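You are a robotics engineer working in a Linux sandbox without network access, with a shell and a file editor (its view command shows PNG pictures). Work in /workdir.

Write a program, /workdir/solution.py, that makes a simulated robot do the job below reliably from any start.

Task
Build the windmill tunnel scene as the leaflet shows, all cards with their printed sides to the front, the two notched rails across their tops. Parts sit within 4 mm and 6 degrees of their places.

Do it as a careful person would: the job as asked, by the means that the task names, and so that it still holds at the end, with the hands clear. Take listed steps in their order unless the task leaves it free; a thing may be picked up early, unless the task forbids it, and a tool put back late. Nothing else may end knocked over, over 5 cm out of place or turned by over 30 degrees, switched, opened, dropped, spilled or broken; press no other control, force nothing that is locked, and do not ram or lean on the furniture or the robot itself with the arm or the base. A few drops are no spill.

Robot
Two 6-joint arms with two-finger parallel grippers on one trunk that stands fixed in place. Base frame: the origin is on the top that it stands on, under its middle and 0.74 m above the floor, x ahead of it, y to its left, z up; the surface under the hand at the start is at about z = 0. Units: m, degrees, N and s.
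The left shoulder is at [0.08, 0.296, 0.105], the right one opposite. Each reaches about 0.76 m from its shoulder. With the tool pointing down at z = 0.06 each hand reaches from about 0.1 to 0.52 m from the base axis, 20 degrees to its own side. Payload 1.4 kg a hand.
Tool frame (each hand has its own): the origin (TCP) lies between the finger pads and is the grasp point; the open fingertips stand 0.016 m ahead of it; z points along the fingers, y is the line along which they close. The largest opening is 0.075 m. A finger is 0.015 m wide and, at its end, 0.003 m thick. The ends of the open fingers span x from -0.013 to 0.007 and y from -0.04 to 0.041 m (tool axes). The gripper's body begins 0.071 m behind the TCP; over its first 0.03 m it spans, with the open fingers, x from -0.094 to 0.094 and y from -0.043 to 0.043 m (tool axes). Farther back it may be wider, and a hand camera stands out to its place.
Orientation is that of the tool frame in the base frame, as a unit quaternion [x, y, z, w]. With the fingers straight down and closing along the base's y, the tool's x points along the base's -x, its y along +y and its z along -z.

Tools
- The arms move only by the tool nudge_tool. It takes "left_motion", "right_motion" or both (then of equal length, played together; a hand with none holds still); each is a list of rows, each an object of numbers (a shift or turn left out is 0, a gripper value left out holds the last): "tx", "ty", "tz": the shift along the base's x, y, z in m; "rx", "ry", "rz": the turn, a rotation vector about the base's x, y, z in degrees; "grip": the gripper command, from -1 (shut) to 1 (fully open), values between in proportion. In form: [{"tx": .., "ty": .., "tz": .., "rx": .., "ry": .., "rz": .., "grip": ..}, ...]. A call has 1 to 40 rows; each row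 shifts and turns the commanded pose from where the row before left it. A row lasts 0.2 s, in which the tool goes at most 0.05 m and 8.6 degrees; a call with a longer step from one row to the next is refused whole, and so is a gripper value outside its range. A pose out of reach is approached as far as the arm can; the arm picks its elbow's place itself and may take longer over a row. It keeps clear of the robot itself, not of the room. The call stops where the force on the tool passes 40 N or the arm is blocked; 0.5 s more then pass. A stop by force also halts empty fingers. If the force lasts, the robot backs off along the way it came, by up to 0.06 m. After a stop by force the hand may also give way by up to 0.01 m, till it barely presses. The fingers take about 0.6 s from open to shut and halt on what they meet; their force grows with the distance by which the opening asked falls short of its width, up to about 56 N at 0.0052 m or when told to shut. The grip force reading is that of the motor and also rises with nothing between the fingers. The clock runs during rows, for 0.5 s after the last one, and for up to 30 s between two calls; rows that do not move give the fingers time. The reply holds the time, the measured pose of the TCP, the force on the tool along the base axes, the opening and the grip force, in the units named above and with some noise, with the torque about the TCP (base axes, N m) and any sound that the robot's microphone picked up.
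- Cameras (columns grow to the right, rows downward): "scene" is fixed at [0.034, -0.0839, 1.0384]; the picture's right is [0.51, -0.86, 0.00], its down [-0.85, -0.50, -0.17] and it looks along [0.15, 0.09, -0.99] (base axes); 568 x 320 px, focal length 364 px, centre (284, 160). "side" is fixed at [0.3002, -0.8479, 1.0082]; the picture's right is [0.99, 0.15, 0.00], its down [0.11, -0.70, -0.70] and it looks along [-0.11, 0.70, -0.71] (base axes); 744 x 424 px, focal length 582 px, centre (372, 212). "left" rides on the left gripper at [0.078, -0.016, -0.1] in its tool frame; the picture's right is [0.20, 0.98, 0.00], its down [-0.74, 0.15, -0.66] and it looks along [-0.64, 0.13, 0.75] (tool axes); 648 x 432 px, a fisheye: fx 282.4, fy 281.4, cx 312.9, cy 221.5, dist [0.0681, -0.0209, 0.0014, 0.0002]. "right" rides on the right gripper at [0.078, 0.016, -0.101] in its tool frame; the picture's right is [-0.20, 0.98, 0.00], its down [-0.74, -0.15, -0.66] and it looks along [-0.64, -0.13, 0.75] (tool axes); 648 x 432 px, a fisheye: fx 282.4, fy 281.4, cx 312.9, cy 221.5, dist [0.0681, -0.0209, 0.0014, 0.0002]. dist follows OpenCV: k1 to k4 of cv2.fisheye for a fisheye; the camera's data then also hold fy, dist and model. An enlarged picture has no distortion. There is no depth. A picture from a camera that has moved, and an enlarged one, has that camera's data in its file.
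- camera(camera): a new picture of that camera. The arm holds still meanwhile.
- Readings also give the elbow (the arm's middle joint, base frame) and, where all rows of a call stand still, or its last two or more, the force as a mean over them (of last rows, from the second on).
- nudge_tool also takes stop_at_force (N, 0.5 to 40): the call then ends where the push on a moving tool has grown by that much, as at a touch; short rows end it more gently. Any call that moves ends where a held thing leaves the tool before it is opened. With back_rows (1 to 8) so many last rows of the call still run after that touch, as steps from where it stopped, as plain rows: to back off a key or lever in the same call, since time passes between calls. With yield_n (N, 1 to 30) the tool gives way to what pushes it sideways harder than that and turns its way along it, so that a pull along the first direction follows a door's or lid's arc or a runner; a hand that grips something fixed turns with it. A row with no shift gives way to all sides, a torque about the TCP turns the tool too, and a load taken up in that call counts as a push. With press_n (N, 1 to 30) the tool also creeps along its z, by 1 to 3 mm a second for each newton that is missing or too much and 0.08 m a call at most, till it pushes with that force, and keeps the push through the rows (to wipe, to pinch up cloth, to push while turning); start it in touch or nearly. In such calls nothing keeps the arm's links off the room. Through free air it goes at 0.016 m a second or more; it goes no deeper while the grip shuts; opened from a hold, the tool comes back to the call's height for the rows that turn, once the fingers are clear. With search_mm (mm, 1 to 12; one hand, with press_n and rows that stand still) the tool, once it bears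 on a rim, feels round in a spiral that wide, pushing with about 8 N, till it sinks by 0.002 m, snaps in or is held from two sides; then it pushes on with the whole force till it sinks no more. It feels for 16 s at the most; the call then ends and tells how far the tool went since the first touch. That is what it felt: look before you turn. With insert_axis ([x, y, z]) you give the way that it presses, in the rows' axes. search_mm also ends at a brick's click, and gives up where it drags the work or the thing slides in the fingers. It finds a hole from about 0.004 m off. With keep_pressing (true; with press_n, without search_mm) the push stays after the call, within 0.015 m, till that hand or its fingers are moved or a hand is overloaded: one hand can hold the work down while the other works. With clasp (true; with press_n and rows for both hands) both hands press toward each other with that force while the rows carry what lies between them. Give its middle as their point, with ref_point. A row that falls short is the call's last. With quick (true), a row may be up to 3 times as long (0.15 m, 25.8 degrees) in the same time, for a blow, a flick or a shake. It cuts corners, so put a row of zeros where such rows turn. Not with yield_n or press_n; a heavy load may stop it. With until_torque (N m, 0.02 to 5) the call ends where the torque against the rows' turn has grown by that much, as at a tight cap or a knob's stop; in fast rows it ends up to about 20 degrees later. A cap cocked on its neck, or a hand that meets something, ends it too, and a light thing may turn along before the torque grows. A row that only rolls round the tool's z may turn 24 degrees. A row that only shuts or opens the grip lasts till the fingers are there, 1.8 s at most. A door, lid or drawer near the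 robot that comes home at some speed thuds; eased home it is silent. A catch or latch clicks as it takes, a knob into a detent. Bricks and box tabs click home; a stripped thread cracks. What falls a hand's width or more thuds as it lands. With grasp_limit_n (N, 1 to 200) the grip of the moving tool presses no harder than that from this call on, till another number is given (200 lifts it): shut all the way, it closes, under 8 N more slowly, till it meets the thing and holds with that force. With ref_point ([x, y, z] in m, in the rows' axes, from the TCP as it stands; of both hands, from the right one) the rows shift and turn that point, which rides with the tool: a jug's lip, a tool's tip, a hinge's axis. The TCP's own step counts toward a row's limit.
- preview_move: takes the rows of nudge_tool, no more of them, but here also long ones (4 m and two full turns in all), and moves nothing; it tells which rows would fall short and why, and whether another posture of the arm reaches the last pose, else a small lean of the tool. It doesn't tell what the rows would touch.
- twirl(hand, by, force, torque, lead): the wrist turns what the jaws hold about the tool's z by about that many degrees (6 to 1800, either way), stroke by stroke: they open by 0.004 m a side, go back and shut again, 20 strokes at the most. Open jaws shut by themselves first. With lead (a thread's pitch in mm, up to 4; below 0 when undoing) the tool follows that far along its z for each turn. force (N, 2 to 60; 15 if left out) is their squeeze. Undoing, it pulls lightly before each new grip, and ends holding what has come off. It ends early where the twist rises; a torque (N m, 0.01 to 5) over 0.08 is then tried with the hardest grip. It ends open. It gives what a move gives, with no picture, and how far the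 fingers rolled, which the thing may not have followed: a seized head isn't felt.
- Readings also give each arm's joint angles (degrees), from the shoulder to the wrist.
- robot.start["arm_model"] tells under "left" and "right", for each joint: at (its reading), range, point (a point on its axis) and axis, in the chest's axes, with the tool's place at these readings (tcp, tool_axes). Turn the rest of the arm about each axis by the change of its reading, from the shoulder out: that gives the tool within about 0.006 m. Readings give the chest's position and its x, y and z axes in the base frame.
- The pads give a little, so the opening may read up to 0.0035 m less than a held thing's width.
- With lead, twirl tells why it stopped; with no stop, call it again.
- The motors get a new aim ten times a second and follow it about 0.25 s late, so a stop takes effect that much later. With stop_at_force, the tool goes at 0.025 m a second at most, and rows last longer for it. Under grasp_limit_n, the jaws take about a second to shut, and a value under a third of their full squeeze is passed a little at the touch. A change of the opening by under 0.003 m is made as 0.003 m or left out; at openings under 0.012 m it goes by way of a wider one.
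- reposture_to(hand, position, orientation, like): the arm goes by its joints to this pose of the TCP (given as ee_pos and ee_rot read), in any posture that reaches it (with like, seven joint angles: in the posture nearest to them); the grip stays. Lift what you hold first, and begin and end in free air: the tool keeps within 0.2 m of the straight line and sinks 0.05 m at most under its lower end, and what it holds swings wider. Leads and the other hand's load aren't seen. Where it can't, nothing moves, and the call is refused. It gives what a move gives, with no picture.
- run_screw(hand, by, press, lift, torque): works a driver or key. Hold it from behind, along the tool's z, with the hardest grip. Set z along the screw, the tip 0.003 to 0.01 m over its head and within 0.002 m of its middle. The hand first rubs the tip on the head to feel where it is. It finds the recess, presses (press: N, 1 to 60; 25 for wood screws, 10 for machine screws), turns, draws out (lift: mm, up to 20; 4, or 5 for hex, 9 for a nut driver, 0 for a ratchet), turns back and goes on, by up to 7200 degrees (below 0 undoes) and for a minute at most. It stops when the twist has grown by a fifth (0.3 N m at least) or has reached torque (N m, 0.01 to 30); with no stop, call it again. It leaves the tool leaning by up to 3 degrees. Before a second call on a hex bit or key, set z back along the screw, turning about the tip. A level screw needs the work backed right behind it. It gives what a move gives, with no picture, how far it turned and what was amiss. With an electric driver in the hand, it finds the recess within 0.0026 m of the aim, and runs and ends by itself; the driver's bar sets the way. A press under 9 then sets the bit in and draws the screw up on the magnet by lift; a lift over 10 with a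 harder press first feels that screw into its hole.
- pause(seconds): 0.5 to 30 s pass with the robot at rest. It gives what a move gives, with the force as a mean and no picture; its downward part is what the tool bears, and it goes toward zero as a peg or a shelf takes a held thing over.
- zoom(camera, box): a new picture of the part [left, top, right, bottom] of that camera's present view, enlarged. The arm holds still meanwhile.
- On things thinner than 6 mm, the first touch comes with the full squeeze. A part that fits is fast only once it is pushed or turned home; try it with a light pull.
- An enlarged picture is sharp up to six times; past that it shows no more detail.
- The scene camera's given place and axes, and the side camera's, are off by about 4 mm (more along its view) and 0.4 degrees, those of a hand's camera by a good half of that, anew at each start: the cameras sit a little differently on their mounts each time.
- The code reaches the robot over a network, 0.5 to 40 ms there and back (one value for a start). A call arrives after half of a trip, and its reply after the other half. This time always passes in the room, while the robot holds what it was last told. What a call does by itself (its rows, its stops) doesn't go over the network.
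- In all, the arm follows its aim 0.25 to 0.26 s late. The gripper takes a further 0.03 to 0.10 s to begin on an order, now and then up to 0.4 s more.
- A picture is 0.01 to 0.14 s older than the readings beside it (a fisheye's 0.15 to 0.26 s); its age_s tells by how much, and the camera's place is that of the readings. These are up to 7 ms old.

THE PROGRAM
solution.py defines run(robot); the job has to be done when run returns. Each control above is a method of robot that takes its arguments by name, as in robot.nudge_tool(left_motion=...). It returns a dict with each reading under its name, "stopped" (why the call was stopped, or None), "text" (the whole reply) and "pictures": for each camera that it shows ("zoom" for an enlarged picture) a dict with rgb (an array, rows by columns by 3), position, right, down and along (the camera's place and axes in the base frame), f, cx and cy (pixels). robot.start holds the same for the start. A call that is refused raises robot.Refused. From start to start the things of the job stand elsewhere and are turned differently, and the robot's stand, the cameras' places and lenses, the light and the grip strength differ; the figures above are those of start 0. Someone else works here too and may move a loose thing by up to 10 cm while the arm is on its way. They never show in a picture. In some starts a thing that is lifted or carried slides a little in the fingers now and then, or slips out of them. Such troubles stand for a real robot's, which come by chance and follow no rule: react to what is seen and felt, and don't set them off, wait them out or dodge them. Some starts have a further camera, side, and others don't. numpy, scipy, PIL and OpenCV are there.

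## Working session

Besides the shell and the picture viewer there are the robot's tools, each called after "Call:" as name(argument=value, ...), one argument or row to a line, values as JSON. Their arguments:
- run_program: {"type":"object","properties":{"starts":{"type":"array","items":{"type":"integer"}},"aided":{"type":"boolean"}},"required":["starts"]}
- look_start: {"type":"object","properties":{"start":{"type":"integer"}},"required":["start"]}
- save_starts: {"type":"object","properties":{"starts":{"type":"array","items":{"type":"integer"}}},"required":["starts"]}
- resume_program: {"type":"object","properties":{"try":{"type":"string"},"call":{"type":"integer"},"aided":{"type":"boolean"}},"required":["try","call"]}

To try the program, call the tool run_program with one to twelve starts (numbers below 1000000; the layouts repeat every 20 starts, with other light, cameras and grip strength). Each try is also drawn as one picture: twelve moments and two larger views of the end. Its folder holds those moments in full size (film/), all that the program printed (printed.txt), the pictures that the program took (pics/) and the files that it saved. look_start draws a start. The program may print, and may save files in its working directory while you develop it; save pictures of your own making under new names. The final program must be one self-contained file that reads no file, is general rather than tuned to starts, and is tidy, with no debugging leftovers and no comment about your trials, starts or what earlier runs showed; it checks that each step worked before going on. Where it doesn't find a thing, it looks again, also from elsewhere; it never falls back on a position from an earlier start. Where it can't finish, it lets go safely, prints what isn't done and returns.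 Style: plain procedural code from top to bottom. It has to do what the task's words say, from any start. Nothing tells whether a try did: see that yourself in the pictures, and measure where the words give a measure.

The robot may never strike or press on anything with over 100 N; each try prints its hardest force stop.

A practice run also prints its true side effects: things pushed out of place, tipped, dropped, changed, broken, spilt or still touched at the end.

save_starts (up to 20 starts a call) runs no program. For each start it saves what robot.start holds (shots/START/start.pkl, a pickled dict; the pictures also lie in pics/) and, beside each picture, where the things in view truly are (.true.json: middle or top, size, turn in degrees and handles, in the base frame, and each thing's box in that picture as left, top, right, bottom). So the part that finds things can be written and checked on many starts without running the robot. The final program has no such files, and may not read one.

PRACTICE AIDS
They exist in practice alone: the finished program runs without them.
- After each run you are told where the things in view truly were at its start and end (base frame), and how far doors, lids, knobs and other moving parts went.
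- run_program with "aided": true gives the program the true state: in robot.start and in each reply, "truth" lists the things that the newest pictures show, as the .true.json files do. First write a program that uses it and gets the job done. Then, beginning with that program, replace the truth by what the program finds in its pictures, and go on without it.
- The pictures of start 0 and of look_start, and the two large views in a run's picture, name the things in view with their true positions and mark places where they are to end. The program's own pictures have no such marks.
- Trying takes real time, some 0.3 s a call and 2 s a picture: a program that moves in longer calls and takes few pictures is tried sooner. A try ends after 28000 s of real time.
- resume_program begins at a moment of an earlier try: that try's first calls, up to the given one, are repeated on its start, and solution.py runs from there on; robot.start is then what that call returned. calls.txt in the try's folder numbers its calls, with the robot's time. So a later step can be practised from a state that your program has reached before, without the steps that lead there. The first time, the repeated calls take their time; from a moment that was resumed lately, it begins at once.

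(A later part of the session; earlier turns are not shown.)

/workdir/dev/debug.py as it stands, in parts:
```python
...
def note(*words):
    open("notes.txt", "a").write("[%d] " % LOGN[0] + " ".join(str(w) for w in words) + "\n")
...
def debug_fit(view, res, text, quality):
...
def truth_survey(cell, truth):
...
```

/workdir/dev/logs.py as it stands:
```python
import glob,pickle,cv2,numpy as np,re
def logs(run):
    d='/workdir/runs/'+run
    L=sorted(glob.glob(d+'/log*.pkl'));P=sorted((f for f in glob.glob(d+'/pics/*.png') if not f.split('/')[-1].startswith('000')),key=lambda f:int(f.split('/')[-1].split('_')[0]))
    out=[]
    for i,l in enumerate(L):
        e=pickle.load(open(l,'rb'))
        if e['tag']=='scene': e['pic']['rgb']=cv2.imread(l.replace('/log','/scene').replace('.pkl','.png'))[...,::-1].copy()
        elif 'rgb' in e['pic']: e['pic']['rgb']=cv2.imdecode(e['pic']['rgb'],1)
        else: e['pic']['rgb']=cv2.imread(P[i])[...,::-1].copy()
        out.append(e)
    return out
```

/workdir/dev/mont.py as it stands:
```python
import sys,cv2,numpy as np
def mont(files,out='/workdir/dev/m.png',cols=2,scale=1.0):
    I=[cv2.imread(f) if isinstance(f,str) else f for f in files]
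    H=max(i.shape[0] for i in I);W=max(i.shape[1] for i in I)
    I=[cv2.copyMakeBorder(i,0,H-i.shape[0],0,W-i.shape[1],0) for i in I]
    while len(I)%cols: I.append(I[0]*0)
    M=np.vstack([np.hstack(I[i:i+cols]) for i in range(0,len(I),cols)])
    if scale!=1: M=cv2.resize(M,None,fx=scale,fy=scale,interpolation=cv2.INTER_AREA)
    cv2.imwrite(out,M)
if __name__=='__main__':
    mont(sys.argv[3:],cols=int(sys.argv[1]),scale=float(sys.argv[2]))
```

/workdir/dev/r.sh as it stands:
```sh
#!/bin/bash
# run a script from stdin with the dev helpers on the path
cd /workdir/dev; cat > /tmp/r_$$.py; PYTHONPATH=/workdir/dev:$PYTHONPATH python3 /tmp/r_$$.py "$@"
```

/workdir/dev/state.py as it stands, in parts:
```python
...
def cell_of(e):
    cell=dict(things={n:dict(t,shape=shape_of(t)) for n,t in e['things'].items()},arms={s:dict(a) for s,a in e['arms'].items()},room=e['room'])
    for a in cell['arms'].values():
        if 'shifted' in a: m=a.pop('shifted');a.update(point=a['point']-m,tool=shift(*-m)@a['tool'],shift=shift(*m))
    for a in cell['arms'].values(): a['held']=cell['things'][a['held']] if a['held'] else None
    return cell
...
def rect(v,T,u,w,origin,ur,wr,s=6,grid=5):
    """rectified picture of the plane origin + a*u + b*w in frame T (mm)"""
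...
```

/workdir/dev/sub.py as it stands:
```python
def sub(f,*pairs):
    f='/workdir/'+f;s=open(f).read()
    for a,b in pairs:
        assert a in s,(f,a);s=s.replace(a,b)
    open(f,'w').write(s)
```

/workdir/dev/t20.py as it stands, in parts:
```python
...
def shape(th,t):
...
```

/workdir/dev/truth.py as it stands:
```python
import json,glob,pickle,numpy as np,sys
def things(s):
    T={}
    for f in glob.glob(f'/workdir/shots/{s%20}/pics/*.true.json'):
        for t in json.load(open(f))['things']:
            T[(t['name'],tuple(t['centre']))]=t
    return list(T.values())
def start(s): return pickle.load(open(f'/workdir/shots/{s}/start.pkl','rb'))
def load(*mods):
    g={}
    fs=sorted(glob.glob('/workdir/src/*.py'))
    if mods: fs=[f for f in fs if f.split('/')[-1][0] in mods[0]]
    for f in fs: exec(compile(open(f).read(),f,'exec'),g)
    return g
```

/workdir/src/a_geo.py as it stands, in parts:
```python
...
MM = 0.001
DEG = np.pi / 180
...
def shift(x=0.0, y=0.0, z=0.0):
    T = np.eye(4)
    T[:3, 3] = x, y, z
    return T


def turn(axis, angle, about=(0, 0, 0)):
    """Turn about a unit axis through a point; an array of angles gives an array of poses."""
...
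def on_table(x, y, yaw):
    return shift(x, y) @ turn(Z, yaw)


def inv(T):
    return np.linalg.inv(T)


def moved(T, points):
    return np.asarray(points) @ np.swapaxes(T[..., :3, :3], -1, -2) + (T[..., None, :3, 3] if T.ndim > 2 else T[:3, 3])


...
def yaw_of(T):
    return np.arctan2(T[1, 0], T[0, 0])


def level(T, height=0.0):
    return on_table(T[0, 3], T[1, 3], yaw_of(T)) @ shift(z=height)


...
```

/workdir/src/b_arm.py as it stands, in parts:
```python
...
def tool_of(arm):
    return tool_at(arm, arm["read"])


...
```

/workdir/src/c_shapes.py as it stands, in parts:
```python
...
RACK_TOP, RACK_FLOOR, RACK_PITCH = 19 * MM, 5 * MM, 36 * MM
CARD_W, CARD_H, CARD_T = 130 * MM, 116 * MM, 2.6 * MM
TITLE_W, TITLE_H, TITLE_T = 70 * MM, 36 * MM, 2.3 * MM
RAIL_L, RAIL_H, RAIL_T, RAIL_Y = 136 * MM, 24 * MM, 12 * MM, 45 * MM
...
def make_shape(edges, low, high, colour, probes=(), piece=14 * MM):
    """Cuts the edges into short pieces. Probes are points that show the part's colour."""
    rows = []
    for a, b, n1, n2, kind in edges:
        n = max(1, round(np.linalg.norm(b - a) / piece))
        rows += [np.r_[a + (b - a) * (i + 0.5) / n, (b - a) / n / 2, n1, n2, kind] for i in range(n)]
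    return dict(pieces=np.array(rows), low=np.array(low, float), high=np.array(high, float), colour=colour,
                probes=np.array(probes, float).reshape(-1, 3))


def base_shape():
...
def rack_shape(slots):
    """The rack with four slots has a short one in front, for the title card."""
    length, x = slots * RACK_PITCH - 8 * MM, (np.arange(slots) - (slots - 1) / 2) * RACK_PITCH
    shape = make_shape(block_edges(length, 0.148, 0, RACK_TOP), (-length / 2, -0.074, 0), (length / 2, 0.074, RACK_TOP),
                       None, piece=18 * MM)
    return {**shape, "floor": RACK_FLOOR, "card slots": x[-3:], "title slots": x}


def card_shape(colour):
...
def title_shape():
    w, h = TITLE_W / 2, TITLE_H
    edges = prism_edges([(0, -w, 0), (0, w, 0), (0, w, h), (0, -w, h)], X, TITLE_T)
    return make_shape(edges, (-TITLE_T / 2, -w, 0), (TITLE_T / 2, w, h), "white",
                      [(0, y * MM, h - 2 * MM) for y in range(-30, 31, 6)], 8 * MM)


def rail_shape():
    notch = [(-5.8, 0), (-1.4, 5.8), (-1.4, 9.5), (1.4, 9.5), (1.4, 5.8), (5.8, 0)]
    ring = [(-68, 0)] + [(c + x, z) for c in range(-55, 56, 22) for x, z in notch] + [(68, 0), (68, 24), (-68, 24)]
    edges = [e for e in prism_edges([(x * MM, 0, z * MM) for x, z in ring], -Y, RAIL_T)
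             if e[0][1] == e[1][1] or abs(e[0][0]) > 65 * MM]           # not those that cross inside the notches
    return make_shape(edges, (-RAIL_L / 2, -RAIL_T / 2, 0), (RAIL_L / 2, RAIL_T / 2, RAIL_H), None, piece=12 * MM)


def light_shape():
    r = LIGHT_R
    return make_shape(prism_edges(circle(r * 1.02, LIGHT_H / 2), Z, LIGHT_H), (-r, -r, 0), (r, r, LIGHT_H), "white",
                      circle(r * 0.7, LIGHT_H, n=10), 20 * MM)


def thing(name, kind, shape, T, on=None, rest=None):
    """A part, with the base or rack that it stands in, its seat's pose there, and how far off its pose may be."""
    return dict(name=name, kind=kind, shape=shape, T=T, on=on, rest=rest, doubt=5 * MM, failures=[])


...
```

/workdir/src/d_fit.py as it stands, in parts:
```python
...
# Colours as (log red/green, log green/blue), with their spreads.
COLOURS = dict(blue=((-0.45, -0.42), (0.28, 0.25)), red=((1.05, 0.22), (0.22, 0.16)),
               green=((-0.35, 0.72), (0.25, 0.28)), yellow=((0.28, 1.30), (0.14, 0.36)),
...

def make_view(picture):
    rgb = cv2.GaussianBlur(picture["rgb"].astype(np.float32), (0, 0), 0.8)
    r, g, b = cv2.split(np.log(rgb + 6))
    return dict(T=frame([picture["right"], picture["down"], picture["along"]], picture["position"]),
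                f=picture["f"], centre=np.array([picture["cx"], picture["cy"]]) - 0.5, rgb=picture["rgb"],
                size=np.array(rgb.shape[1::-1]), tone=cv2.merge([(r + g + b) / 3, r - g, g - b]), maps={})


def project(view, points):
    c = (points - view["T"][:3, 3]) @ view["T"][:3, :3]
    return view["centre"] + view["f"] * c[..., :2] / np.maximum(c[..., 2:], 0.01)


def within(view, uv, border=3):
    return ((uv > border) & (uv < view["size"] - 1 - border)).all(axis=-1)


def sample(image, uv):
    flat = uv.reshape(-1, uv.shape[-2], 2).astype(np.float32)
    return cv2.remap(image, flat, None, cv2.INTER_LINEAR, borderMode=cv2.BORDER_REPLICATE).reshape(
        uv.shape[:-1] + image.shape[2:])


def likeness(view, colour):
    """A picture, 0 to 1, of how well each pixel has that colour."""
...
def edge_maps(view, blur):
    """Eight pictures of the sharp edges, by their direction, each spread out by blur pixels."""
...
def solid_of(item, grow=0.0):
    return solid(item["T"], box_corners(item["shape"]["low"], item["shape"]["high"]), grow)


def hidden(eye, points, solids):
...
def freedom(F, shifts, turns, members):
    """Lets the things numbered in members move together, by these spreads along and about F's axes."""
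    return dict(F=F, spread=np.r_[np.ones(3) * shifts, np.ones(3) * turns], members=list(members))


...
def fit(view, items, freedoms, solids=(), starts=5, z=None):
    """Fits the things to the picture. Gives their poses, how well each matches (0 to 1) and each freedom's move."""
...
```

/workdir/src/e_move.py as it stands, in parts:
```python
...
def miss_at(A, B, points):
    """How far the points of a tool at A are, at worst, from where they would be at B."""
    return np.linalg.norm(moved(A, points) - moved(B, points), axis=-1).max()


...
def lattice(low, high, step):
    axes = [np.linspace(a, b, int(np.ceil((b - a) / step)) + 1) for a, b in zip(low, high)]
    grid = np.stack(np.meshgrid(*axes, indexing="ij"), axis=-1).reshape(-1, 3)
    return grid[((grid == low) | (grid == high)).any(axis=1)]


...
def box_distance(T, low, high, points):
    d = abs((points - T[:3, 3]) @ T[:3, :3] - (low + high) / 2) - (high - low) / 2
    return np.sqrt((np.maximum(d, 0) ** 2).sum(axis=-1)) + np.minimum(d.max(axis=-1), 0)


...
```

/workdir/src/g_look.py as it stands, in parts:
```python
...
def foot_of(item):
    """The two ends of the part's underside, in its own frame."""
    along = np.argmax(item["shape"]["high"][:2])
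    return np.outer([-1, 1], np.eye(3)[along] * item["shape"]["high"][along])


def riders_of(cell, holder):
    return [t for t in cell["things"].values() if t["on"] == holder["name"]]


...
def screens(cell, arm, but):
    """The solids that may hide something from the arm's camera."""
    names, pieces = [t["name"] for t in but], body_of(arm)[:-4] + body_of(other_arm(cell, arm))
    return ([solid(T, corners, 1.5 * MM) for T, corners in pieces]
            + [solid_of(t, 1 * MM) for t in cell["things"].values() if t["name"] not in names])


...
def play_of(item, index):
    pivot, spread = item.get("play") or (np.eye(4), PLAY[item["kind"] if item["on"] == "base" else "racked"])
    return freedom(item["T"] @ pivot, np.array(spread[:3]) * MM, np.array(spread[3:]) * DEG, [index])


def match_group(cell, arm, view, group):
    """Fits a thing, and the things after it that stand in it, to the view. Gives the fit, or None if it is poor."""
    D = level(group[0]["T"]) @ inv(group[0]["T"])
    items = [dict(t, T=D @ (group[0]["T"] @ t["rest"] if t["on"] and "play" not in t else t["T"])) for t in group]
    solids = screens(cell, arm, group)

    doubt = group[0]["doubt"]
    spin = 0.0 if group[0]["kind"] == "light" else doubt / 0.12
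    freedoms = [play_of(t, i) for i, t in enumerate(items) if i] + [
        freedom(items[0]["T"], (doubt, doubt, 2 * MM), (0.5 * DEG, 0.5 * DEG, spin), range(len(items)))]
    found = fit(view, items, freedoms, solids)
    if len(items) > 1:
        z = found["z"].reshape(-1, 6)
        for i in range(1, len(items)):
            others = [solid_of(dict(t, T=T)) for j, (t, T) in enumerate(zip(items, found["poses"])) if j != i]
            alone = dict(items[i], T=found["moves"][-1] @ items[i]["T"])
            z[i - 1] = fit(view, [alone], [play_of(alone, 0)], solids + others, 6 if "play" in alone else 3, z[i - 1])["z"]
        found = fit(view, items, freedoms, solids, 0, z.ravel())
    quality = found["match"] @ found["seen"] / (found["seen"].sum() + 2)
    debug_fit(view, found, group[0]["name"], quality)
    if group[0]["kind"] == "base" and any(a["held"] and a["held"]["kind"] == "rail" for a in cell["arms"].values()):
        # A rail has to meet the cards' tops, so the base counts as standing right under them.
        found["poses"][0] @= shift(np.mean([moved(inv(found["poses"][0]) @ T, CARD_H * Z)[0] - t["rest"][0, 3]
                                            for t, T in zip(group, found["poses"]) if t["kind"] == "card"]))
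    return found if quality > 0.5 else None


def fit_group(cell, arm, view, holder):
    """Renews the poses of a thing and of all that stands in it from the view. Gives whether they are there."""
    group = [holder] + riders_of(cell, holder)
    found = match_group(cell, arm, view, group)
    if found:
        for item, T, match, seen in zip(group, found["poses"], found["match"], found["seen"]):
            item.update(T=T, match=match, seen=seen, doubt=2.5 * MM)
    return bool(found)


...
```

View /workdir/dev/m.png

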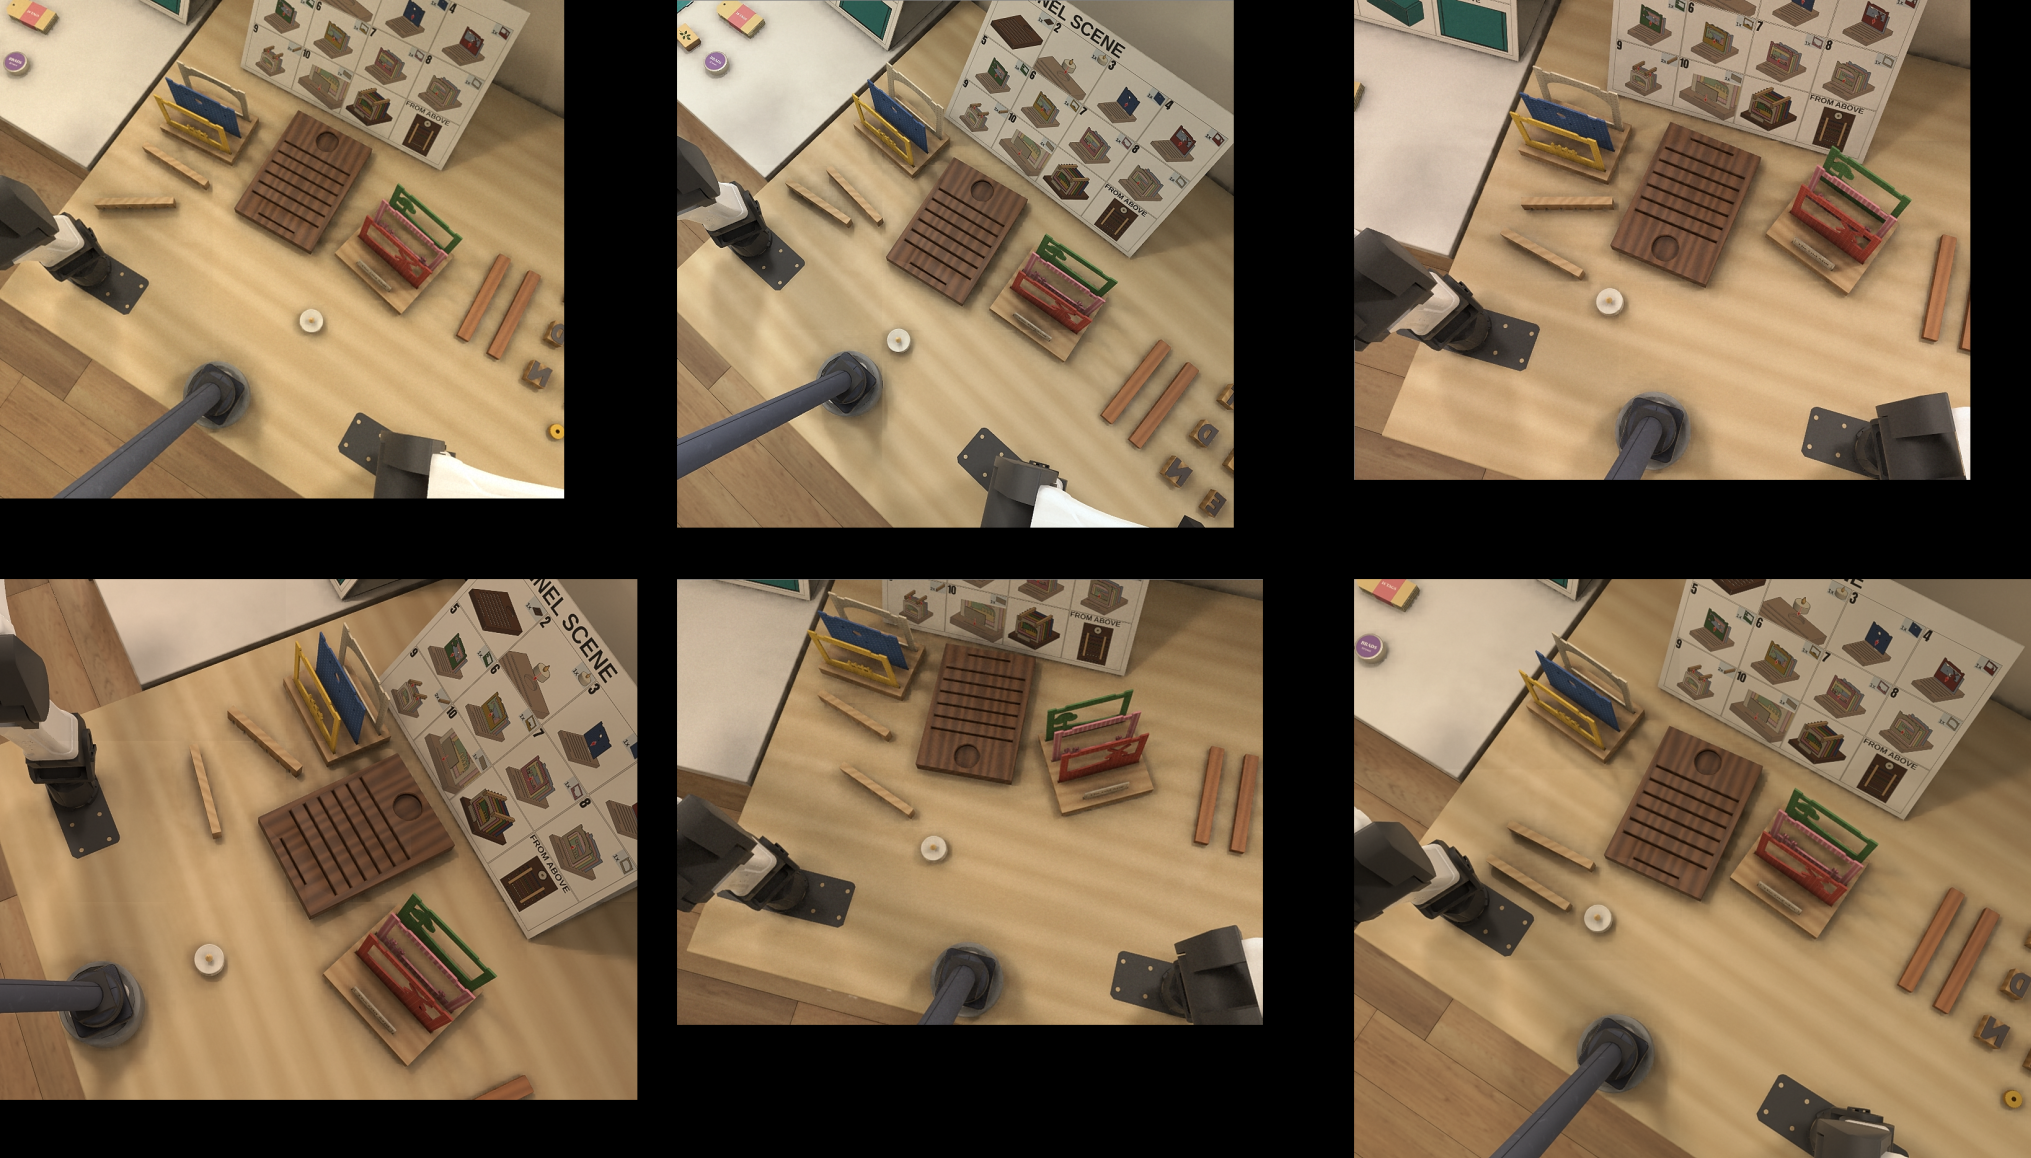

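```bash
cd /workdir/dev; cat > scenes.py <<'E'
from state import *
def scenes(pat='0[1-9]*',first=True):
    """(name, view, log entry, truth) of stitched scene pictures"""
    for d in sorted(glob.glob('/workdir/runs/'+pat)):
        for f in sorted(glob.glob(d+'/scene*.png')):
            n=int(f[-7:-4])
            if first is not None and (n==1)!=first: continue
            e=pickle.load(open(d+'/log%03d.pkl'%n,'rb'));e['pic']['rgb']=cv2.imread(f)[...,::-1].copy()
            try: e2=pickle.load(open(d+'/log%03d.pkl'%(n+1),'rb'));tr=e2['truth'] if e2['tag']=='whole' else None
            except FileNotFoundError: tr=None
            yield d.split('/')[-1]+':%d'%n,make_view(e['pic']),e,tr
E
./r.sh <<'E'
from scenes import *
import collections
C=collections.defaultdict(list)
for name,v,e,tr in scenes():
    c=dict(room=[]);truth_survey(c,tr);T=c['things'];b=T['base']
    f=fit(v,[b],[freedom(b['T'],(.008,.008,0),(0,0,.02),[0])],[],5);v['T']=inv(f['moves'][0])@v['T']
    tab=np.median(sample(v['tone'],project(v,np.array([[[x,y,0] for x in (.1,.15,.2) for y in np.arange(-.2,.2,.02)]]))).reshape(-1,3),axis=0)
    C['table'].append(tab);C['basefit'].append([f['match'][0],*(f['moves'][0]@b['T']-b['T'])[:2,3]/MM])
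    for n,t in T.items():
        if t['kind']=='card': P={'face':[(-CARD_T/2,y*MM,CARD_H-10*MM) for y in range(-55,56,5)]}
        elif t['kind']=='title': P={'face':[(-TITLE_T/2,y*MM,TITLE_H-8*MM) for y in range(-30,31,5)]}
        elif t['kind']=='rail': P={'top':[(x*MM,0,RAIL_H) for x in range(-55,56,5)]}
        elif t['kind']=='rack': P={'top':[(t['shape']['low'][0]+.005,y*MM,RACK_TOP) for y in range(-55,56,5)]}
        else: P={'top':t['shape']['probes']}
        for k,p in P.items(): C[n[:6]+' '+k].append(np.median(sample(v['tone'],project(v,moved(t['T'],np.array(p)))[None])[0],axis=0)-tab)
    st=[t for t in tr if 'spacing' in t['name']]
    if st: C['stick'].append(sample(v['tone'],project(v,np.array([st[0]['centre']])+[0,0,.007])[None])[0,0]-tab)
np.set_printoptions(precision=2)
for k,x in C.items(): x=np.array(x);print('%-12s'%k,len(x),np.median(x,axis=0),x.min(axis=0),x.max(axis=0))
print(st[0])
E
```

```text
table        22 [5.15 0.17 0.3 ] [5.02 0.13 0.25] [5.35 0.22 0.33]
basefit      22 [ 0.92  2.47 -1.49] [  0.88 -17.32  -7.41] [ 0.96 11.03 12.54]
base top     22 [-0.72  0.16 -0.  ] [-0.82  0.14 -0.03] [-0.67  0.18  0.03]
cream face   22 [-0.43 -0.02 -0.03] [-0.62 -0.08 -0.11] [0.16 0.   0.02]
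pink face    22 [-0.55  0.29 -0.2 ] [-0.7   0.1  -0.27] [-0.12  0.33 -0.01]
yellow face  22 [-0.51  0.1   0.65] [-0.75  0.01  0.11] [-0.07  0.15  0.89]
green face   22 [-1.03 -0.36  0.32] [-1.26 -0.43  0.06] [-0.49 -0.07  0.39]
red face     22 [-0.93  0.66  0.02] [-1.1   0.24 -0.09] [-0.58  0.7   0.07]
blue face    22 [-0.91 -0.35 -0.54] [-1.12 -0.39 -0.57] [-0.4  -0.02 -0.17]
title face   22 [-0.47  0.01 -0.01] [-0.83 -0.03 -0.11] [-0.19  0.07  0.06]
light top    22 [ 0.17 -0.09 -0.16] [ 0.09 -0.14 -0.17] [ 0.21 -0.08 -0.15]
rail 1 top   22 [-0.13  0.05  0.05] [-0.38  0.02 -0.03] [-0.02  0.07  0.06]
rail 2 top   22 [-0.1   0.06  0.05] [-0.22  0.05  0.04] [-0.04  0.07  0.07]
rack 1 top   22 [-0.43  0.08  0.07] [-0.71  0.06  0.03] [-0.26  0.15  0.19]
rack 2 top   22 [-0.43  0.09  0.09] [-0.56  0.06  0.03] [-0.27  0.11  0.11]Traceback (most recent call last):
  File "/tmp/r_4821.py", line 20, in <module>
    print(st[0])
          ~~^^^
IndexError: list index out of range
```

```bash
cd /workdir/dev; ./r.sh <<'E'
from state import *
import collections
C=collections.defaultdict(list)
for d in sorted(glob.glob('/workdir/runs/01[678]_*')):
    fs=sorted(glob.glob(d+'/log*.pkl'))
    for i in range(18,len(fs)-3,3):
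        e=pickle.load(open(fs[i],'rb'));e2=pickle.load(open(fs[i+1],'rb'))
        if e['tag']!='hand' or e2['tag']!='hand' or e2['side']==e['side']: continue
        # e: own camera, fitted poses are in the next log
        c=cell_of(e2);e['pic']['rgb']=cv2.imdecode(e['pic']['rgb'],1);v=make_view(e['pic']);a=e['arms'][e['side']];a=cell_of(e)['arms'][e['side']];v['T']=tool_of(a)@a['eye']
        b=c['things']['base'];G=[b]+riders_of(c,b);f=match_group(c,a,v,G)
        if not f: continue
        for t,P,m in zip(G,f['poses'],f['match']):
            if m<.7: continue
            eye=v['T'][:3,3];sol=screens(c,a,[t])
            sets={'top':t['shape']['probes']}
            if t['kind']=='card':
                s=np.sign(moved(inv(P),eye)[0])
                if abs(moved(inv(P),eye)[0])>.05: sets['front' if s<0 else 'back']=np.array([(s*CARD_T/2,y*MM,CARD_H-9*MM) for y in range(-35,36,5)])
            for k,p in sets.items():
                if not len(p): continue
                p=moved(P,p);p=p[within(v,project(v,p))&~hidden(eye,p,sol)]
                if len(p)>4: C[t['name']+' '+k].append(np.median(sample(v['tone'],project(v,p)[None])[0],axis=0))
np.set_printoptions(precision=2)
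for k,x in sorted(C.items()): x=np.array(x);print('%-12s'%k,len(x),*np.percentile(x,[50,3,97],axis=0))
E
```

```text
Traceback (most recent call last):
  File "/tmp/r_4842.py", line 10, in <module>
    c=cell_of(e2);e['pic']['rgb']=cv2.imdecode(e['pic']['rgb'],1);v=make_view(e['pic']);a=e['arms'][e['side']];a=cell_of(e)['arms'][e['side']];v['T']=tool_of(a)@a['eye']
                                                                                                                                                      ~~~~~~~^^^
  File "/workdir/src/b_arm.py", line 64, in tool_of
    return tool_at(arm, arm["read"])
  File "/workdir/src/b_arm.py", line 60, in tool_at
    return arm["shift"] @ forward(arm, q + arm["error"])
           ~~~^^^^^^^^^
KeyError: 'shift'
```

```bash
cd /workdir/dev; sed -i "s/^        if 'shifted' in a:/        a.setdefault('shift',np.eye(4))\n        if 'shifted' in a:/" state.py; ./r.sh < /tmp/r_4842.py
```

```text
Traceback (most recent call last):
  File "/tmp/r_4863.py", line 11, in <module>
    b=c['things']['base'];G=[b]+riders_of(c,b);f=match_group(c,a,v,G)
                                                 ~~~~~~~~~~~^^^^^^^^^
  File "/workdir/src/g_look.py", line 45, in match_group
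    items = [dict(t, T=D @ (group[0]["T"] @ t["rest"] if t["on"] and "play" not in t else t["T"])) for t in group]
                                            ~^^^^^^^^
KeyError: 'rest'
```

```bash
cd /workdir/dev; sed "s/01\[678\]_/018_/" /tmp/r_4842.py | sed 's/len(fs)-3,3)/len(fs)-3,1)/' | ./r.sh
```

```text
base top     219 [4.33 0.34 0.31] [4.01 0.28 0.22] [4.58 0.4  0.36]
blue front   118 [ 3.66 -0.16 -0.21] [ 3.18 -0.21 -0.28] [ 4.   -0.1  -0.15]
blue top     160 [ 4.55 -0.13 -0.25] [ 4.13 -0.21 -0.31] [ 4.86 -0.02 -0.09]
cream front  41 [4.85 0.2  0.32] [4.63 0.14 0.29] [5.02 0.24 0.36]
cream top    70 [5.15 0.14 0.21] [4.87 0.07 0.15] [5.4  0.19 0.25]
green front  82 [ 3.63 -0.19  0.69] [ 3.33 -0.26  0.6 ] [ 3.94 -0.13  0.79]
green top    120 [ 4.5  -0.23  0.51] [ 4.08 -0.3   0.42] [ 4.84 -0.07  0.56]
light top    33 [5.1  0.12 0.16] [4.83 0.06 0.1 ] [5.41 0.16 0.19]
pink front   46 [4.18 0.54 0.14] [4.04 0.47 0.06] [4.44 0.61 0.18]
pink top     83 [4.9  0.49 0.01] [ 4.65  0.37 -0.05] [5.23 0.55 0.19]
red front    93 [3.58 0.85 0.34] [3.13 0.77 0.25] [4.05 0.95 0.43]
red top      128 [4.49 0.73 0.18] [4.06 0.55 0.11] [4.77 0.8  0.23]
title top    9 [4.83 0.18 0.24] [4.75 0.12 0.21] [5.01 0.2  0.28]
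yellow front 62 [4.04 0.34 1.02] [3.78 0.28 0.9 ] [4.31 0.39 1.13]
yellow top   105 [4.79 0.25 0.86] [4.48 0.15 0.6 ] [5.12 0.3  0.95]
```

```bash
cd /workdir/dev; ./r.sh <<'E'
from sub import sub
s=open('/workdir/src/d_fit.py').read()
a=s.index('COLOURS = dict');b=s.index('def make_view')
s=s[:a]+'''COLOURS = dict(blue=((-0.16, -0.24), (0.13, 0.13)), red=((0.80, 0.26), (0.16, 0.14)),
               green=((-0.21, 0.58), (0.14, 0.16)), yellow=((0.29, 0.93), (0.12, 0.22)),
               pink=((0.50, 0.06), (0.13, 0.11)), cream=((0.16, 0.25), (0.08, 0.10)),
               white=((0.11, 0.16), (0.08, 0.08)), brown=((0.35, 0.31), (0.08, 0.09)))


'''+s[b:]
open('/workdir/src/d_fit.py','w').write(s)
s=open('/workdir/src/g_look.py').read()
a=s.index('def match_group');b=s.index('def fit_group')
s=s[:a]+'''def upright(group):
    """A thing, and the things after it that stand in it, as they would stand if all were level and well seated."""
    D = level(group[0]["T"]) @ inv(group[0]["T"])
    return [dict(t, T=D @ (group[0]["T"] @ t["rest"] if t["on"] and "play" not in t else t["T"])) for t in group]


def fit_upright(view, group, solids, starts=5):
    """Fits the group to the view: first as a whole, then each part by the play that it has in its seat."""
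    items, doubt = upright(group), group[0]["doubt"]
    spin = 0.0 if group[0]["kind"] == "light" else doubt / 0.12
    freedoms = [play_of(t, i) for i, t in enumerate(items) if i] + [
        freedom(items[0]["T"], (doubt, doubt, 2 * MM), (0.5 * DEG, 0.5 * DEG, spin), range(len(items)))]
    found = fit(view, items, freedoms, solids, starts)
    if len(items) > 1 and starts > 1:
        z = found["z"].reshape(-1, 6)
        for i in range(1, len(items)):
            others = [solid_of(dict(t, T=T)) for j, (t, T) in enumerate(zip(items, found["poses"])) if j != i]
            alone = dict(items[i], T=found["moves"][-1] @ items[i]["T"])
            z[i - 1] = fit(view, [alone], [play_of(alone, 0)], solids + others, 6 if "play" in alone else 3, z[i - 1])["z"]
        found = fit(view, items, freedoms, solids, 0, z.ravel())
    return dict(found, quality=found["match"] @ found["seen"] / (found["seen"].sum() + 2))


def match_group(cell, arm, view, group):
    """The group's fit in a hand camera's view; None if it is poor, or if it is better a few slots farther on."""
    solids = screens(cell, arm, group)
    found = fit_upright(view, group, solids)
    debug_fit(view, found, group[0]["name"], found["quality"])
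    note("  quality %.2f" % found["quality"], group[0]["name"])
    slots = group[0]["shape"].get("card slots")
    if 0.5 < found["quality"] < 0.72 and slots is not None:
        for n in (-3, -2, -1, 1, 2, 3):
            beside = dict(group[0], T=found["poses"][0] @ shift(n * (slots[1] - slots[0])))
            if fit_upright(view, [beside] + [t for t in group if t["on"]], solids, 1)["quality"] > found["quality"] + 0.05:
                note("  ALIAS", n)
                return None
    if group[0]["kind"] == "base" and any(a["held"] and a["held"]["kind"] == "rail" for a in cell["arms"].values()):
        # A rail has to meet the cards' tops, so the base counts as standing right under them.
        found["poses"][0] @= shift(np.mean([moved(inv(found["poses"][0]) @ T, CARD_H * Z)[0] - t["rest"][0, 3]
                                            for t, T in zip(group, found["poses"]) if t["kind"] == "card"]))
    return found if found["quality"] > 0.5 else None


'''+s[b:]
open('/workdir/src/g_look.py','w').write(s)
open('/workdir/src/g_survey.py','w').write('''

# ---------------------------------------------------------------- surveying the table

TABLE = np.array([[0.02, -0.30], [0.58, 0.46]])         # the stretch of table in which the kit is looked for
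RIM = 140                                               # pixels that a plan has round this stretch


def plan_view(view, height):
    """The picture as it would look from straight above if all lay at this height: 1 mm a pixel, x to the right."""
    if ("plan", height) not in view["maps"]:
        x, y = np.meshgrid(*[np.arange(low - RIM * MM, high + RIM * MM, MM) for low, high in TABLE.T])
        uv = project(view, np.stack([x, y, height + 0 * x], axis=-1))
        view["maps"]["plan", height] = dict(tone=sample(view["tone"], uv), maps={})
    return view["maps"]["plan", height]


def scan(view, group, count):
    """The most promising distinct poses for a group anywhere on the table, judged by its upper edges and colours."""
    marks = []
    for item in upright([dict(group[0], T=np.eye(4))] + group[1:]):
        rows, colour, top = item["shape"]["pieces"], item["shape"]["colour"], item["shape"]["high"][2]
        plan = plan_view(view, round(item["T"][2, 3] + top, 2))
        edges = edge_maps(plan, 4)[:, ::2, ::2].copy()
        rows = rows[(rows[:, 2] > top - 1.5 * MM) & (abs(rows[:, 5]) < 0.1 * MM)]
        marks += [(p, edges, d) for p, d in zip(moved(item["T"], rows[:, :3]), rows[:, 3:6] @ item["T"][:3, :3].T)]
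        if colour:
            tint = cv2.blur(likeness(plan, colour), (3, 3))[None, ::2, ::2] * 0.5
            marks += [(p, tint, X) for p in moved(item["T"], item["shape"]["probes"])]
    rim, peaks = RIM // 2, []
    rows, columns = np.array(edges.shape[1:]) - 2 * rim
    for yaw in np.arange(0, dict(light=1, rail=180).get(group[0]["kind"], 360), 3) * DEG:
        score, R = np.zeros((rows, columns), np.float32), turn(Z, yaw)[:2, :3]
        for point, maps, direction in marks:
            (i, j), (dx, dy) = rim + np.int32(np.round(R @ point / (2 * MM))), R @ direction
            score += maps[round(np.arctan2(dx, -dy) * 8 / np.pi) % len(maps), j:j + rows, i:i + columns]
        j, i = np.nonzero(score == cv2.dilate(score, np.ones((7, 7))))
        peaks += [(score[j[k], i[k]], on_table(*TABLE[0] + 2 * MM * np.array([i[k], j[k]]), yaw))
                  for k in np.argsort(-score[j, i])[:count]]
    poses, ends = [], foot_of(group[0])
    for _, T in sorted(peaks, key=lambda peak: -peak[0]):
        if len(poses) < count and all(miss_at(T, other, ends) > 12 * MM for other in poses):
            poses.append(T)
    return poses


def overlaps(item, others):
    inner = moved(item["T"], lattice(item["shape"]["low"], item["shape"]["high"], 0.01))
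    return any(box_distance(t["T"], t["shape"]["low"], t["shape"]["high"], inner).min() < -4 * MM for t in others)


def locate(view, group, others, solids):
    """The best fit of a group anywhere in the view, clear of the other things; None if there is no good one."""
    solids = solids + [solid_of(t, 1 * MM) for t in others]
    tries = [[dict(group[0], T=T, doubt=2.5 * MM)] + group[1:] for T in scan(view, group, 30 if group[0]["kind"] == "rail" else 8)]
    fits = [(fit_upright(view, tried, solids, 1), tried) for tried in tries if not overlaps(tried[0], others)]
    fits.sort(key=lambda pair: -pair[0]["quality"])
    note("  locate", group[0]["name"], ["%.2f" % f["quality"] for f, _ in fits[:6]])
    if fits:
        found = fit_upright(view, [dict(fits[0][1][0], T=fits[0][0]["poses"][0])] + group[1:], solids)
        debug_fit(view, found, group[0]["name"], found["quality"])
        return found if found["quality"] > 0.55 else None
''')
E
cat > t31.py <<'E'
from scenes import *
import sys,time,os
os.chdir('/tmp')
def blank():
    T={'base':thing('base','base',base_shape(),np.eye(4))}
    for n,k in (('rack 2',4),('rack 1',3)):
        r=T[n]=thing(n,'rack',rack_shape(k),np.eye(4))
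        for i,x in enumerate(r['shape']['title slots']):
            kind='card' if x in r['shape']['card slots'] else 'title'
            T[n+str(i)]=thing(n+str(i),kind,card_shape(None) if kind=='card' else title_shape(),np.eye(4),n,shift(x,0,RACK_FLOOR))
    T['light']=thing('light','light',light_shape(),np.eye(4))
    for n in ('rail 1','rail 2'): T[n]=thing(n,'rail',rail_shape(),np.eye(4))
    return T
out=[]
g['note']=lambda *w:out.append(' '.join(w[-1][:3]))
for name,v,e,tr in scenes(sys.argv[1] if sys.argv[1:] else '0[1-9]*'):
    c=dict(room=[]);truth_survey(c,tr);TT=c['things'];cell=dict(things=blank());others=[];t0=time.time();row=[];D=None
    for n,t in cell['things'].items():
        if t['on']: continue
        G=[t]+riders_of(cell,t);f=locate(v,G,others,[])
        if not f: row.append(n+' MISSING '+out[-1]);continue
        for u,P in zip(G,f['poses']): u['T']=P;others.append(u)
        if D is None: D=TT['base']['T']@inv(t['T'])
        tt=min([u for u in TT.values() if u['kind']==t['kind']],key=lambda u:np.linalg.norm((u['T']-t['T'])[:3,3]))
        E=inv(tt['T'])@D@t['T'];row.append('%s %.2f (%s) %.0f,%.0f'%(n[::len(n)-1],f['quality'],out[-1],np.hypot(*E[:2,3])/MM,0 if n=='light' else (yaw_of(E)/DEG+90)%180-90 if 'rail' in n or n=='rack 1' else yaw_of(E)/DEG))
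    print(name[9:],' | '.join(row),'%.0fs'%(time.time()-t0),flush=True);cv2.imwrite('/tmp/s_%s.jpg'%name[9:11],v['overlay'])
E
python3 t31.py '016*'
```

```text
Traceback (most recent call last):
  File "/workdir/dev/t31.py", line 20, in <module>
    G=[t]+riders_of(cell,t);f=locate(v,G,others,[])
                              ~~~~~~^^^^^^^^^^^^^^^
  File "/workdir/src/g_survey.py", line 56, in locate
    fits = [(fit_upright(view, tried, solids, 1), tried) for tried in tries if not overlaps(tried[0], others)]
             ~~~~~~~~~~~^^^^^^^^^^^^^^^^^^^^^^^^
  File "/workdir/src/g_look.py", line 54, in fit_upright
    found = fit(view, items, freedoms, solids, starts)
  File "/workdir/src/d_fit.py", line 232, in fit
    for start in [z] + (rough_starts(view, items, freedoms, pieces, solids, starts) if starts else [])]
                        ~~~~~~~~~~~~^^^^^^^^^^^^^^^^^^^^^^^^^^^^^^^^^^^^^^^^^^^^^^^
  File "/workdir/src/d_fit.py", line 199, in rough_starts
    colours.append(likeness(view, item["shape"]["colour"]))
                   ~~~~~~~~^^^^^^^^^^^^^^^^^^^^^^^^^^^^^^^
  File "/workdir/src/d_fit.py", line 37, in likeness
    middle, spread = COLOURS[colour]
                     ~~~~~~~^^^^^^^^
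KeyError: None
```

```bash
cd /workdir/dev; sed -i 's/probes=np.array(probes, float).reshape(-1, 3))/probes=np.array(probes if colour else (), float).reshape(-1, 3))/' ../src/c_shapes.py; python3 t31.py '01[678]*'
```

```text
21:1 be 0.94 (0.94 0.94 0.93) 0,-0 | r2 0.86 (0.86 0.85 0.78) 1,-1 | r1 0.79 (0.79 0.79) 6,-0 | lt 0.79 (0.79 0.44 0.40) 3,0 | rail 1 MISSING 0.44 0.44 0.42 | rail 2 MISSING 0.44 0.44 0.42 5s
22:1 be 0.91 (0.91 0.91 0.78) 0,-0 | r2 0.81 (0.81 0.73 0.72) 2,0 | r1 0.75 (0.75 0.75 0.75) 4,0 | lt 0.72 (0.72 0.52 0.51) 1,0 | r1 0.61 (0.60 0.48 0.43) 214,3 | rail 2 MISSING 0.62 0.48 0.43 5s
24:1 be 0.92 (0.92 0.92 0.92) 0,0 | r2 0.79 (0.78 0.74 0.73) 1,0 | r1 0.79 (0.80 0.80 0.79) 5,-1 | lt 0.70 (0.67 0.48 0.45) 1,0 | r1 0.74 (0.72 0.67 0.66) 356,65 | r2 0.68 (0.67 0.62 0.52) 277,55 5s
25:1 be 0.89 (0.89 0.89 0.89) 0,-0 | r2 0.87 (0.86 0.76 0.76) 3,-0 | r1 0.80 (0.80 0.80 0.80) 3,1 | lt 0.72 (0.72 0.55 0.52) 1,0 | r1 0.66 (0.65 0.59 0.47) 380,-85 | rail 2 MISSING 0.66 0.59 0.45 5s
26:1 be 0.93 (0.93 0.93 0.93) 0,-0 | r2 0.83 (0.83 0.78 0.78) 2,0 | r1 0.81 (0.80 0.80 0.80) 4,-0 | lt 0.73 (0.73 0.56 0.40) 0,0 | r1 0.62 (0.62 0.57 0.57) 179,-9 | r2 0.57 (0.57 0.57 0.45) 91,-25 6s
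27:1 be 0.93 (0.93 0.93 0.80) 0,-0 | r2 0.85 (0.85 0.85 0.79) 1,0 | r1 0.81 (0.81 0.81 0.81) 4,-0 | lt 0.73 (0.73 0.49 0.48) 1,0 | rail 1 MISSING 0.52 0.51 0.50 | rail 2 MISSING 0.52 0.51 0.50 5s
28:1 be 0.87 (0.87 0.87 0.87) 0,-0 | r2 0.83 (0.81 0.75 0.63) 2,-0 | r1 0.83 (0.82 0.82 0.44) 6,-1 | lt 0.69 (0.69 0.45 0.36) 2,0 | r1 0.88 (0.88 0.78 0.61) 2,-1 | r2 0.78 (0.78 0.61 0.60) 3,-1 5s
29:1 be 0.89 (0.89 0.89 0.76) 0,0 | r2 0.90 (0.89 0.48 0.44) 3,1 | r1 0.80 (0.81 0.81 0.76) 3,0 | lt 0.82 (0.82 0.46 0.43) 2,0 | r1 0.88 (0.88 0.82 0.76) 2,1 | r2 0.82 (0.82 0.53 0.51) 1,1 6s
30:1 be 0.92 (0.92 0.92 0.79) 0,0 | r2 0.87 (0.87 0.76 0.73) 1,0 | r1 0.78 (0.79 0.79 0.78) 3,-0 | lt 0.75 (0.75 0.45 0.40) 1,0 | r1 0.82 (0.82 0.81 0.74) 0,1 | r2 0.81 (0.81 0.37 0.37) 1,0 6s
31:1 be 0.91 (0.91 0.90 0.89) 0,0 | r2 0.79 (0.79 0.79 0.74) 1,-0 | r1 0.77 (0.77 0.76) 3,-0 | lt 0.77 (0.77 0.48 0.41) 1,0 | rail 1 MISSING 0.54 0.53 0.50 | rail 2 MISSING 0.54 0.53 0.50 5s
33:1 be 0.92 (0.92 0.92 0.78) 0,-0 | r2 0.80 (0.78 0.73 0.72) 3,-1 | r1 0.76 (0.76 0.76 0.76) 6,-1 | lt 0.73 (0.73 0.46 0.44) 2,0 | r1 0.79 (0.79 0.49 0.41) 3,-0 | rail 2 MISSING 0.49 0.41 0.38 5s
37:1 be 0.91 (0.91 0.91 0.90) 0,0 | r2 0.75 (0.76 0.74 0.73) 1,1 | r1 0.75 (0.75 0.75 0.51) 2,1 | lt 0.71 (0.71 0.53 0.45) 1,0 | r1 0.84 (0.84 0.48 0.47) 1,-0 | r2 0.58 (0.48 0.47 0.45) 146,24 5s
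20:1 be 0.93 (0.93 0.92 0.80) 0,-0 | r2 0.82 (0.83 0.79 0.78) 1,0 | r1 0.82 (0.81 0.81 0.81) 4,-0 | lt 0.75 (0.75 0.43 0.41) 1,0 | r1 0.74 (0.73 0.59 0.58) 529,89 | rail 2 MISSING 0.51 0.49 0.48 6s
29:1 be 0.89 (0.89 0.89 0.76) 0,-0 | r2 0.90 (0.89 0.47 0.44) 3,1 | r1 0.80 (0.81 0.80 0.76) 3,0 | lt 0.82 (0.82 0.45 0.44) 2,0 | r1 0.88 (0.88 0.82 0.76) 2,1 | r2 0.82 (0.82 0.52 0.51) 1,1 6s
31:1 be 0.91 (0.91 0.90 0.89) 0,-0 | r2 0.79 (0.79 0.79 0.74) 1,-0 | r1 0.76 (0.77 0.76) 3,-0 | lt 0.77 (0.77 0.47 0.41) 1,0 | rail 1 MISSING 0.54 0.53 0.50 | rail 2 MISSING 0.54 0.53 0.50 5s
32:1 be 0.89 (0.89 0.89 0.76) 0,0 | r2 0.85 (0.85 0.74 0.61) 1,-0 | r1 0.77 (0.77 0.77) 3,-0 | lt 0.68 (0.68 0.47 0.36) 1,0 | r1 0.84 (0.84 0.53 0.47) 1,0 | rail 2 MISSING 0.53 0.47 0.45 6s
33:1 be 0.92 (0.92 0.92 0.78) 0,0 | r2 0.79 (0.78 0.73 0.72) 3,-1 | r1 0.76 (0.76 0.76 0.76) 6,-1 | lt 0.73 (0.73 0.50 0.44) 2,0 | r1 0.79 (0.79 0.49 0.40) 3,-0 | rail 2 MISSING 0.49 0.40 0.38 4s
34:1 be 0.90 (0.90 0.90 0.90) 0,0 | r2 0.83 (0.73 0.67 0.65) 1,0 | r1 0.86 (0.85 0.85 0.53) 5,-0 | lt 0.74 (0.74 0.51 0.44) 1,0 | r1 0.90 (0.90 0.78 0.72) 2,-0 | r2 0.74 (0.78 0.72 0.69) 1,0 5s
35:1 be 0.92 (0.92 0.91 0.78) 0,-0 | r2 0.83 (0.83 0.78 0.78) 1,-0 | r1 0.80 (0.80 0.80 0.45) 5,-0 | lt 0.82 (0.82 0.45 0.43) 1,0 | r1 0.63 (0.64 0.60 0.45) 482,76 | rail 2 MISSING 0.60 0.45 0.45 5s
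36:1 be 0.93 (0.94 0.93 0.93) 0,-0 | r2 0.80 (0.80 0.80 0.72) 1,-0 | r1 0.75 (0.75 0.75 0.74) 6,-1 | lt 0.68 (0.68 0.46 0.43) 3,0 | rail 1 MISSING 0.44 0.42 0.41 | rail 2 MISSING 0.44 0.42 0.41 5s
38:1 be 0.90 (0.90 0.90 0.77) 0,0 | r2 0.82 (0.82 0.62 0.43) 3,0 | r1 0.75 (0.76 0.76 0.47) 2,1 | lt 0.85 (0.85 0.54 0.37) 2,0 | r1 0.68 (0.67 0.37 0.36) 498,83 | r2 0.71 (0.67 0.37 0.36) 496,83 6s
39:1 be 0.89 (0.89 0.89 0.76) 0,-0 | r2 0.84 (0.84 0.83 0.76) 1,0 | r1 0.77 (0.77 0.77) 3,0 | lt 0.66 (0.66 0.40 0.38) 2,0 | rail 1 MISSING 0.45 0.44 0.43 | rail 2 MISSING 0.45 0.44 0.43 5s
```

```bash
cd /workdir/dev; ./r.sh <<'E'
from scenes import *
tiles=[]
for name,v,e,tr in scenes('01[68]*'):
    if name[9:11] not in ('21','24','31','36','39','20'): continue
    c=dict(room=[]);truth_survey(c,tr);T=c['things'];b=T['base']
    f=fit(v,[b],[freedom(b['T'],(.008,.008,0),(0,0,.02),[0])],[],5);v['T']=inv(f['moves'][0])@v['T']
    row=[]
    for n in ('rail 1','rail 2'):
        r=T[n];f=fit_upright(v,[r],[]);print(name,n,'%.2f'%f['quality'],f['seen'])
        row.append(rect(v,r['T'],X,Y,(0,0,24),(-85,85),(-30,30),4,0))
    tiles.append(np.hstack(row))
cv2.imwrite('m.png',np.vstack(tiles))
E
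```

```text
016_start21:1 rail 1 0.84 [31.5]Traceback (most recent call last):
  File "/tmp/r_5071.py", line 10, in <module>
    row.append(rect(v,r['T'],X,Y,(0,0,24),(-85,85),(-30,30),4,0))
               ~~~~^^^^^^^^^^^^^^^^^^^^^^^^^^^^^^^^^^^^^^^^^^^^^
  File "/workdir/dev/state.py", line 23, in rect
    for i in range(-200,200,grid):
             ~~~~~^^^^^^^^^^^^^^^
ValueError: range() arg 3 must not be zero
```

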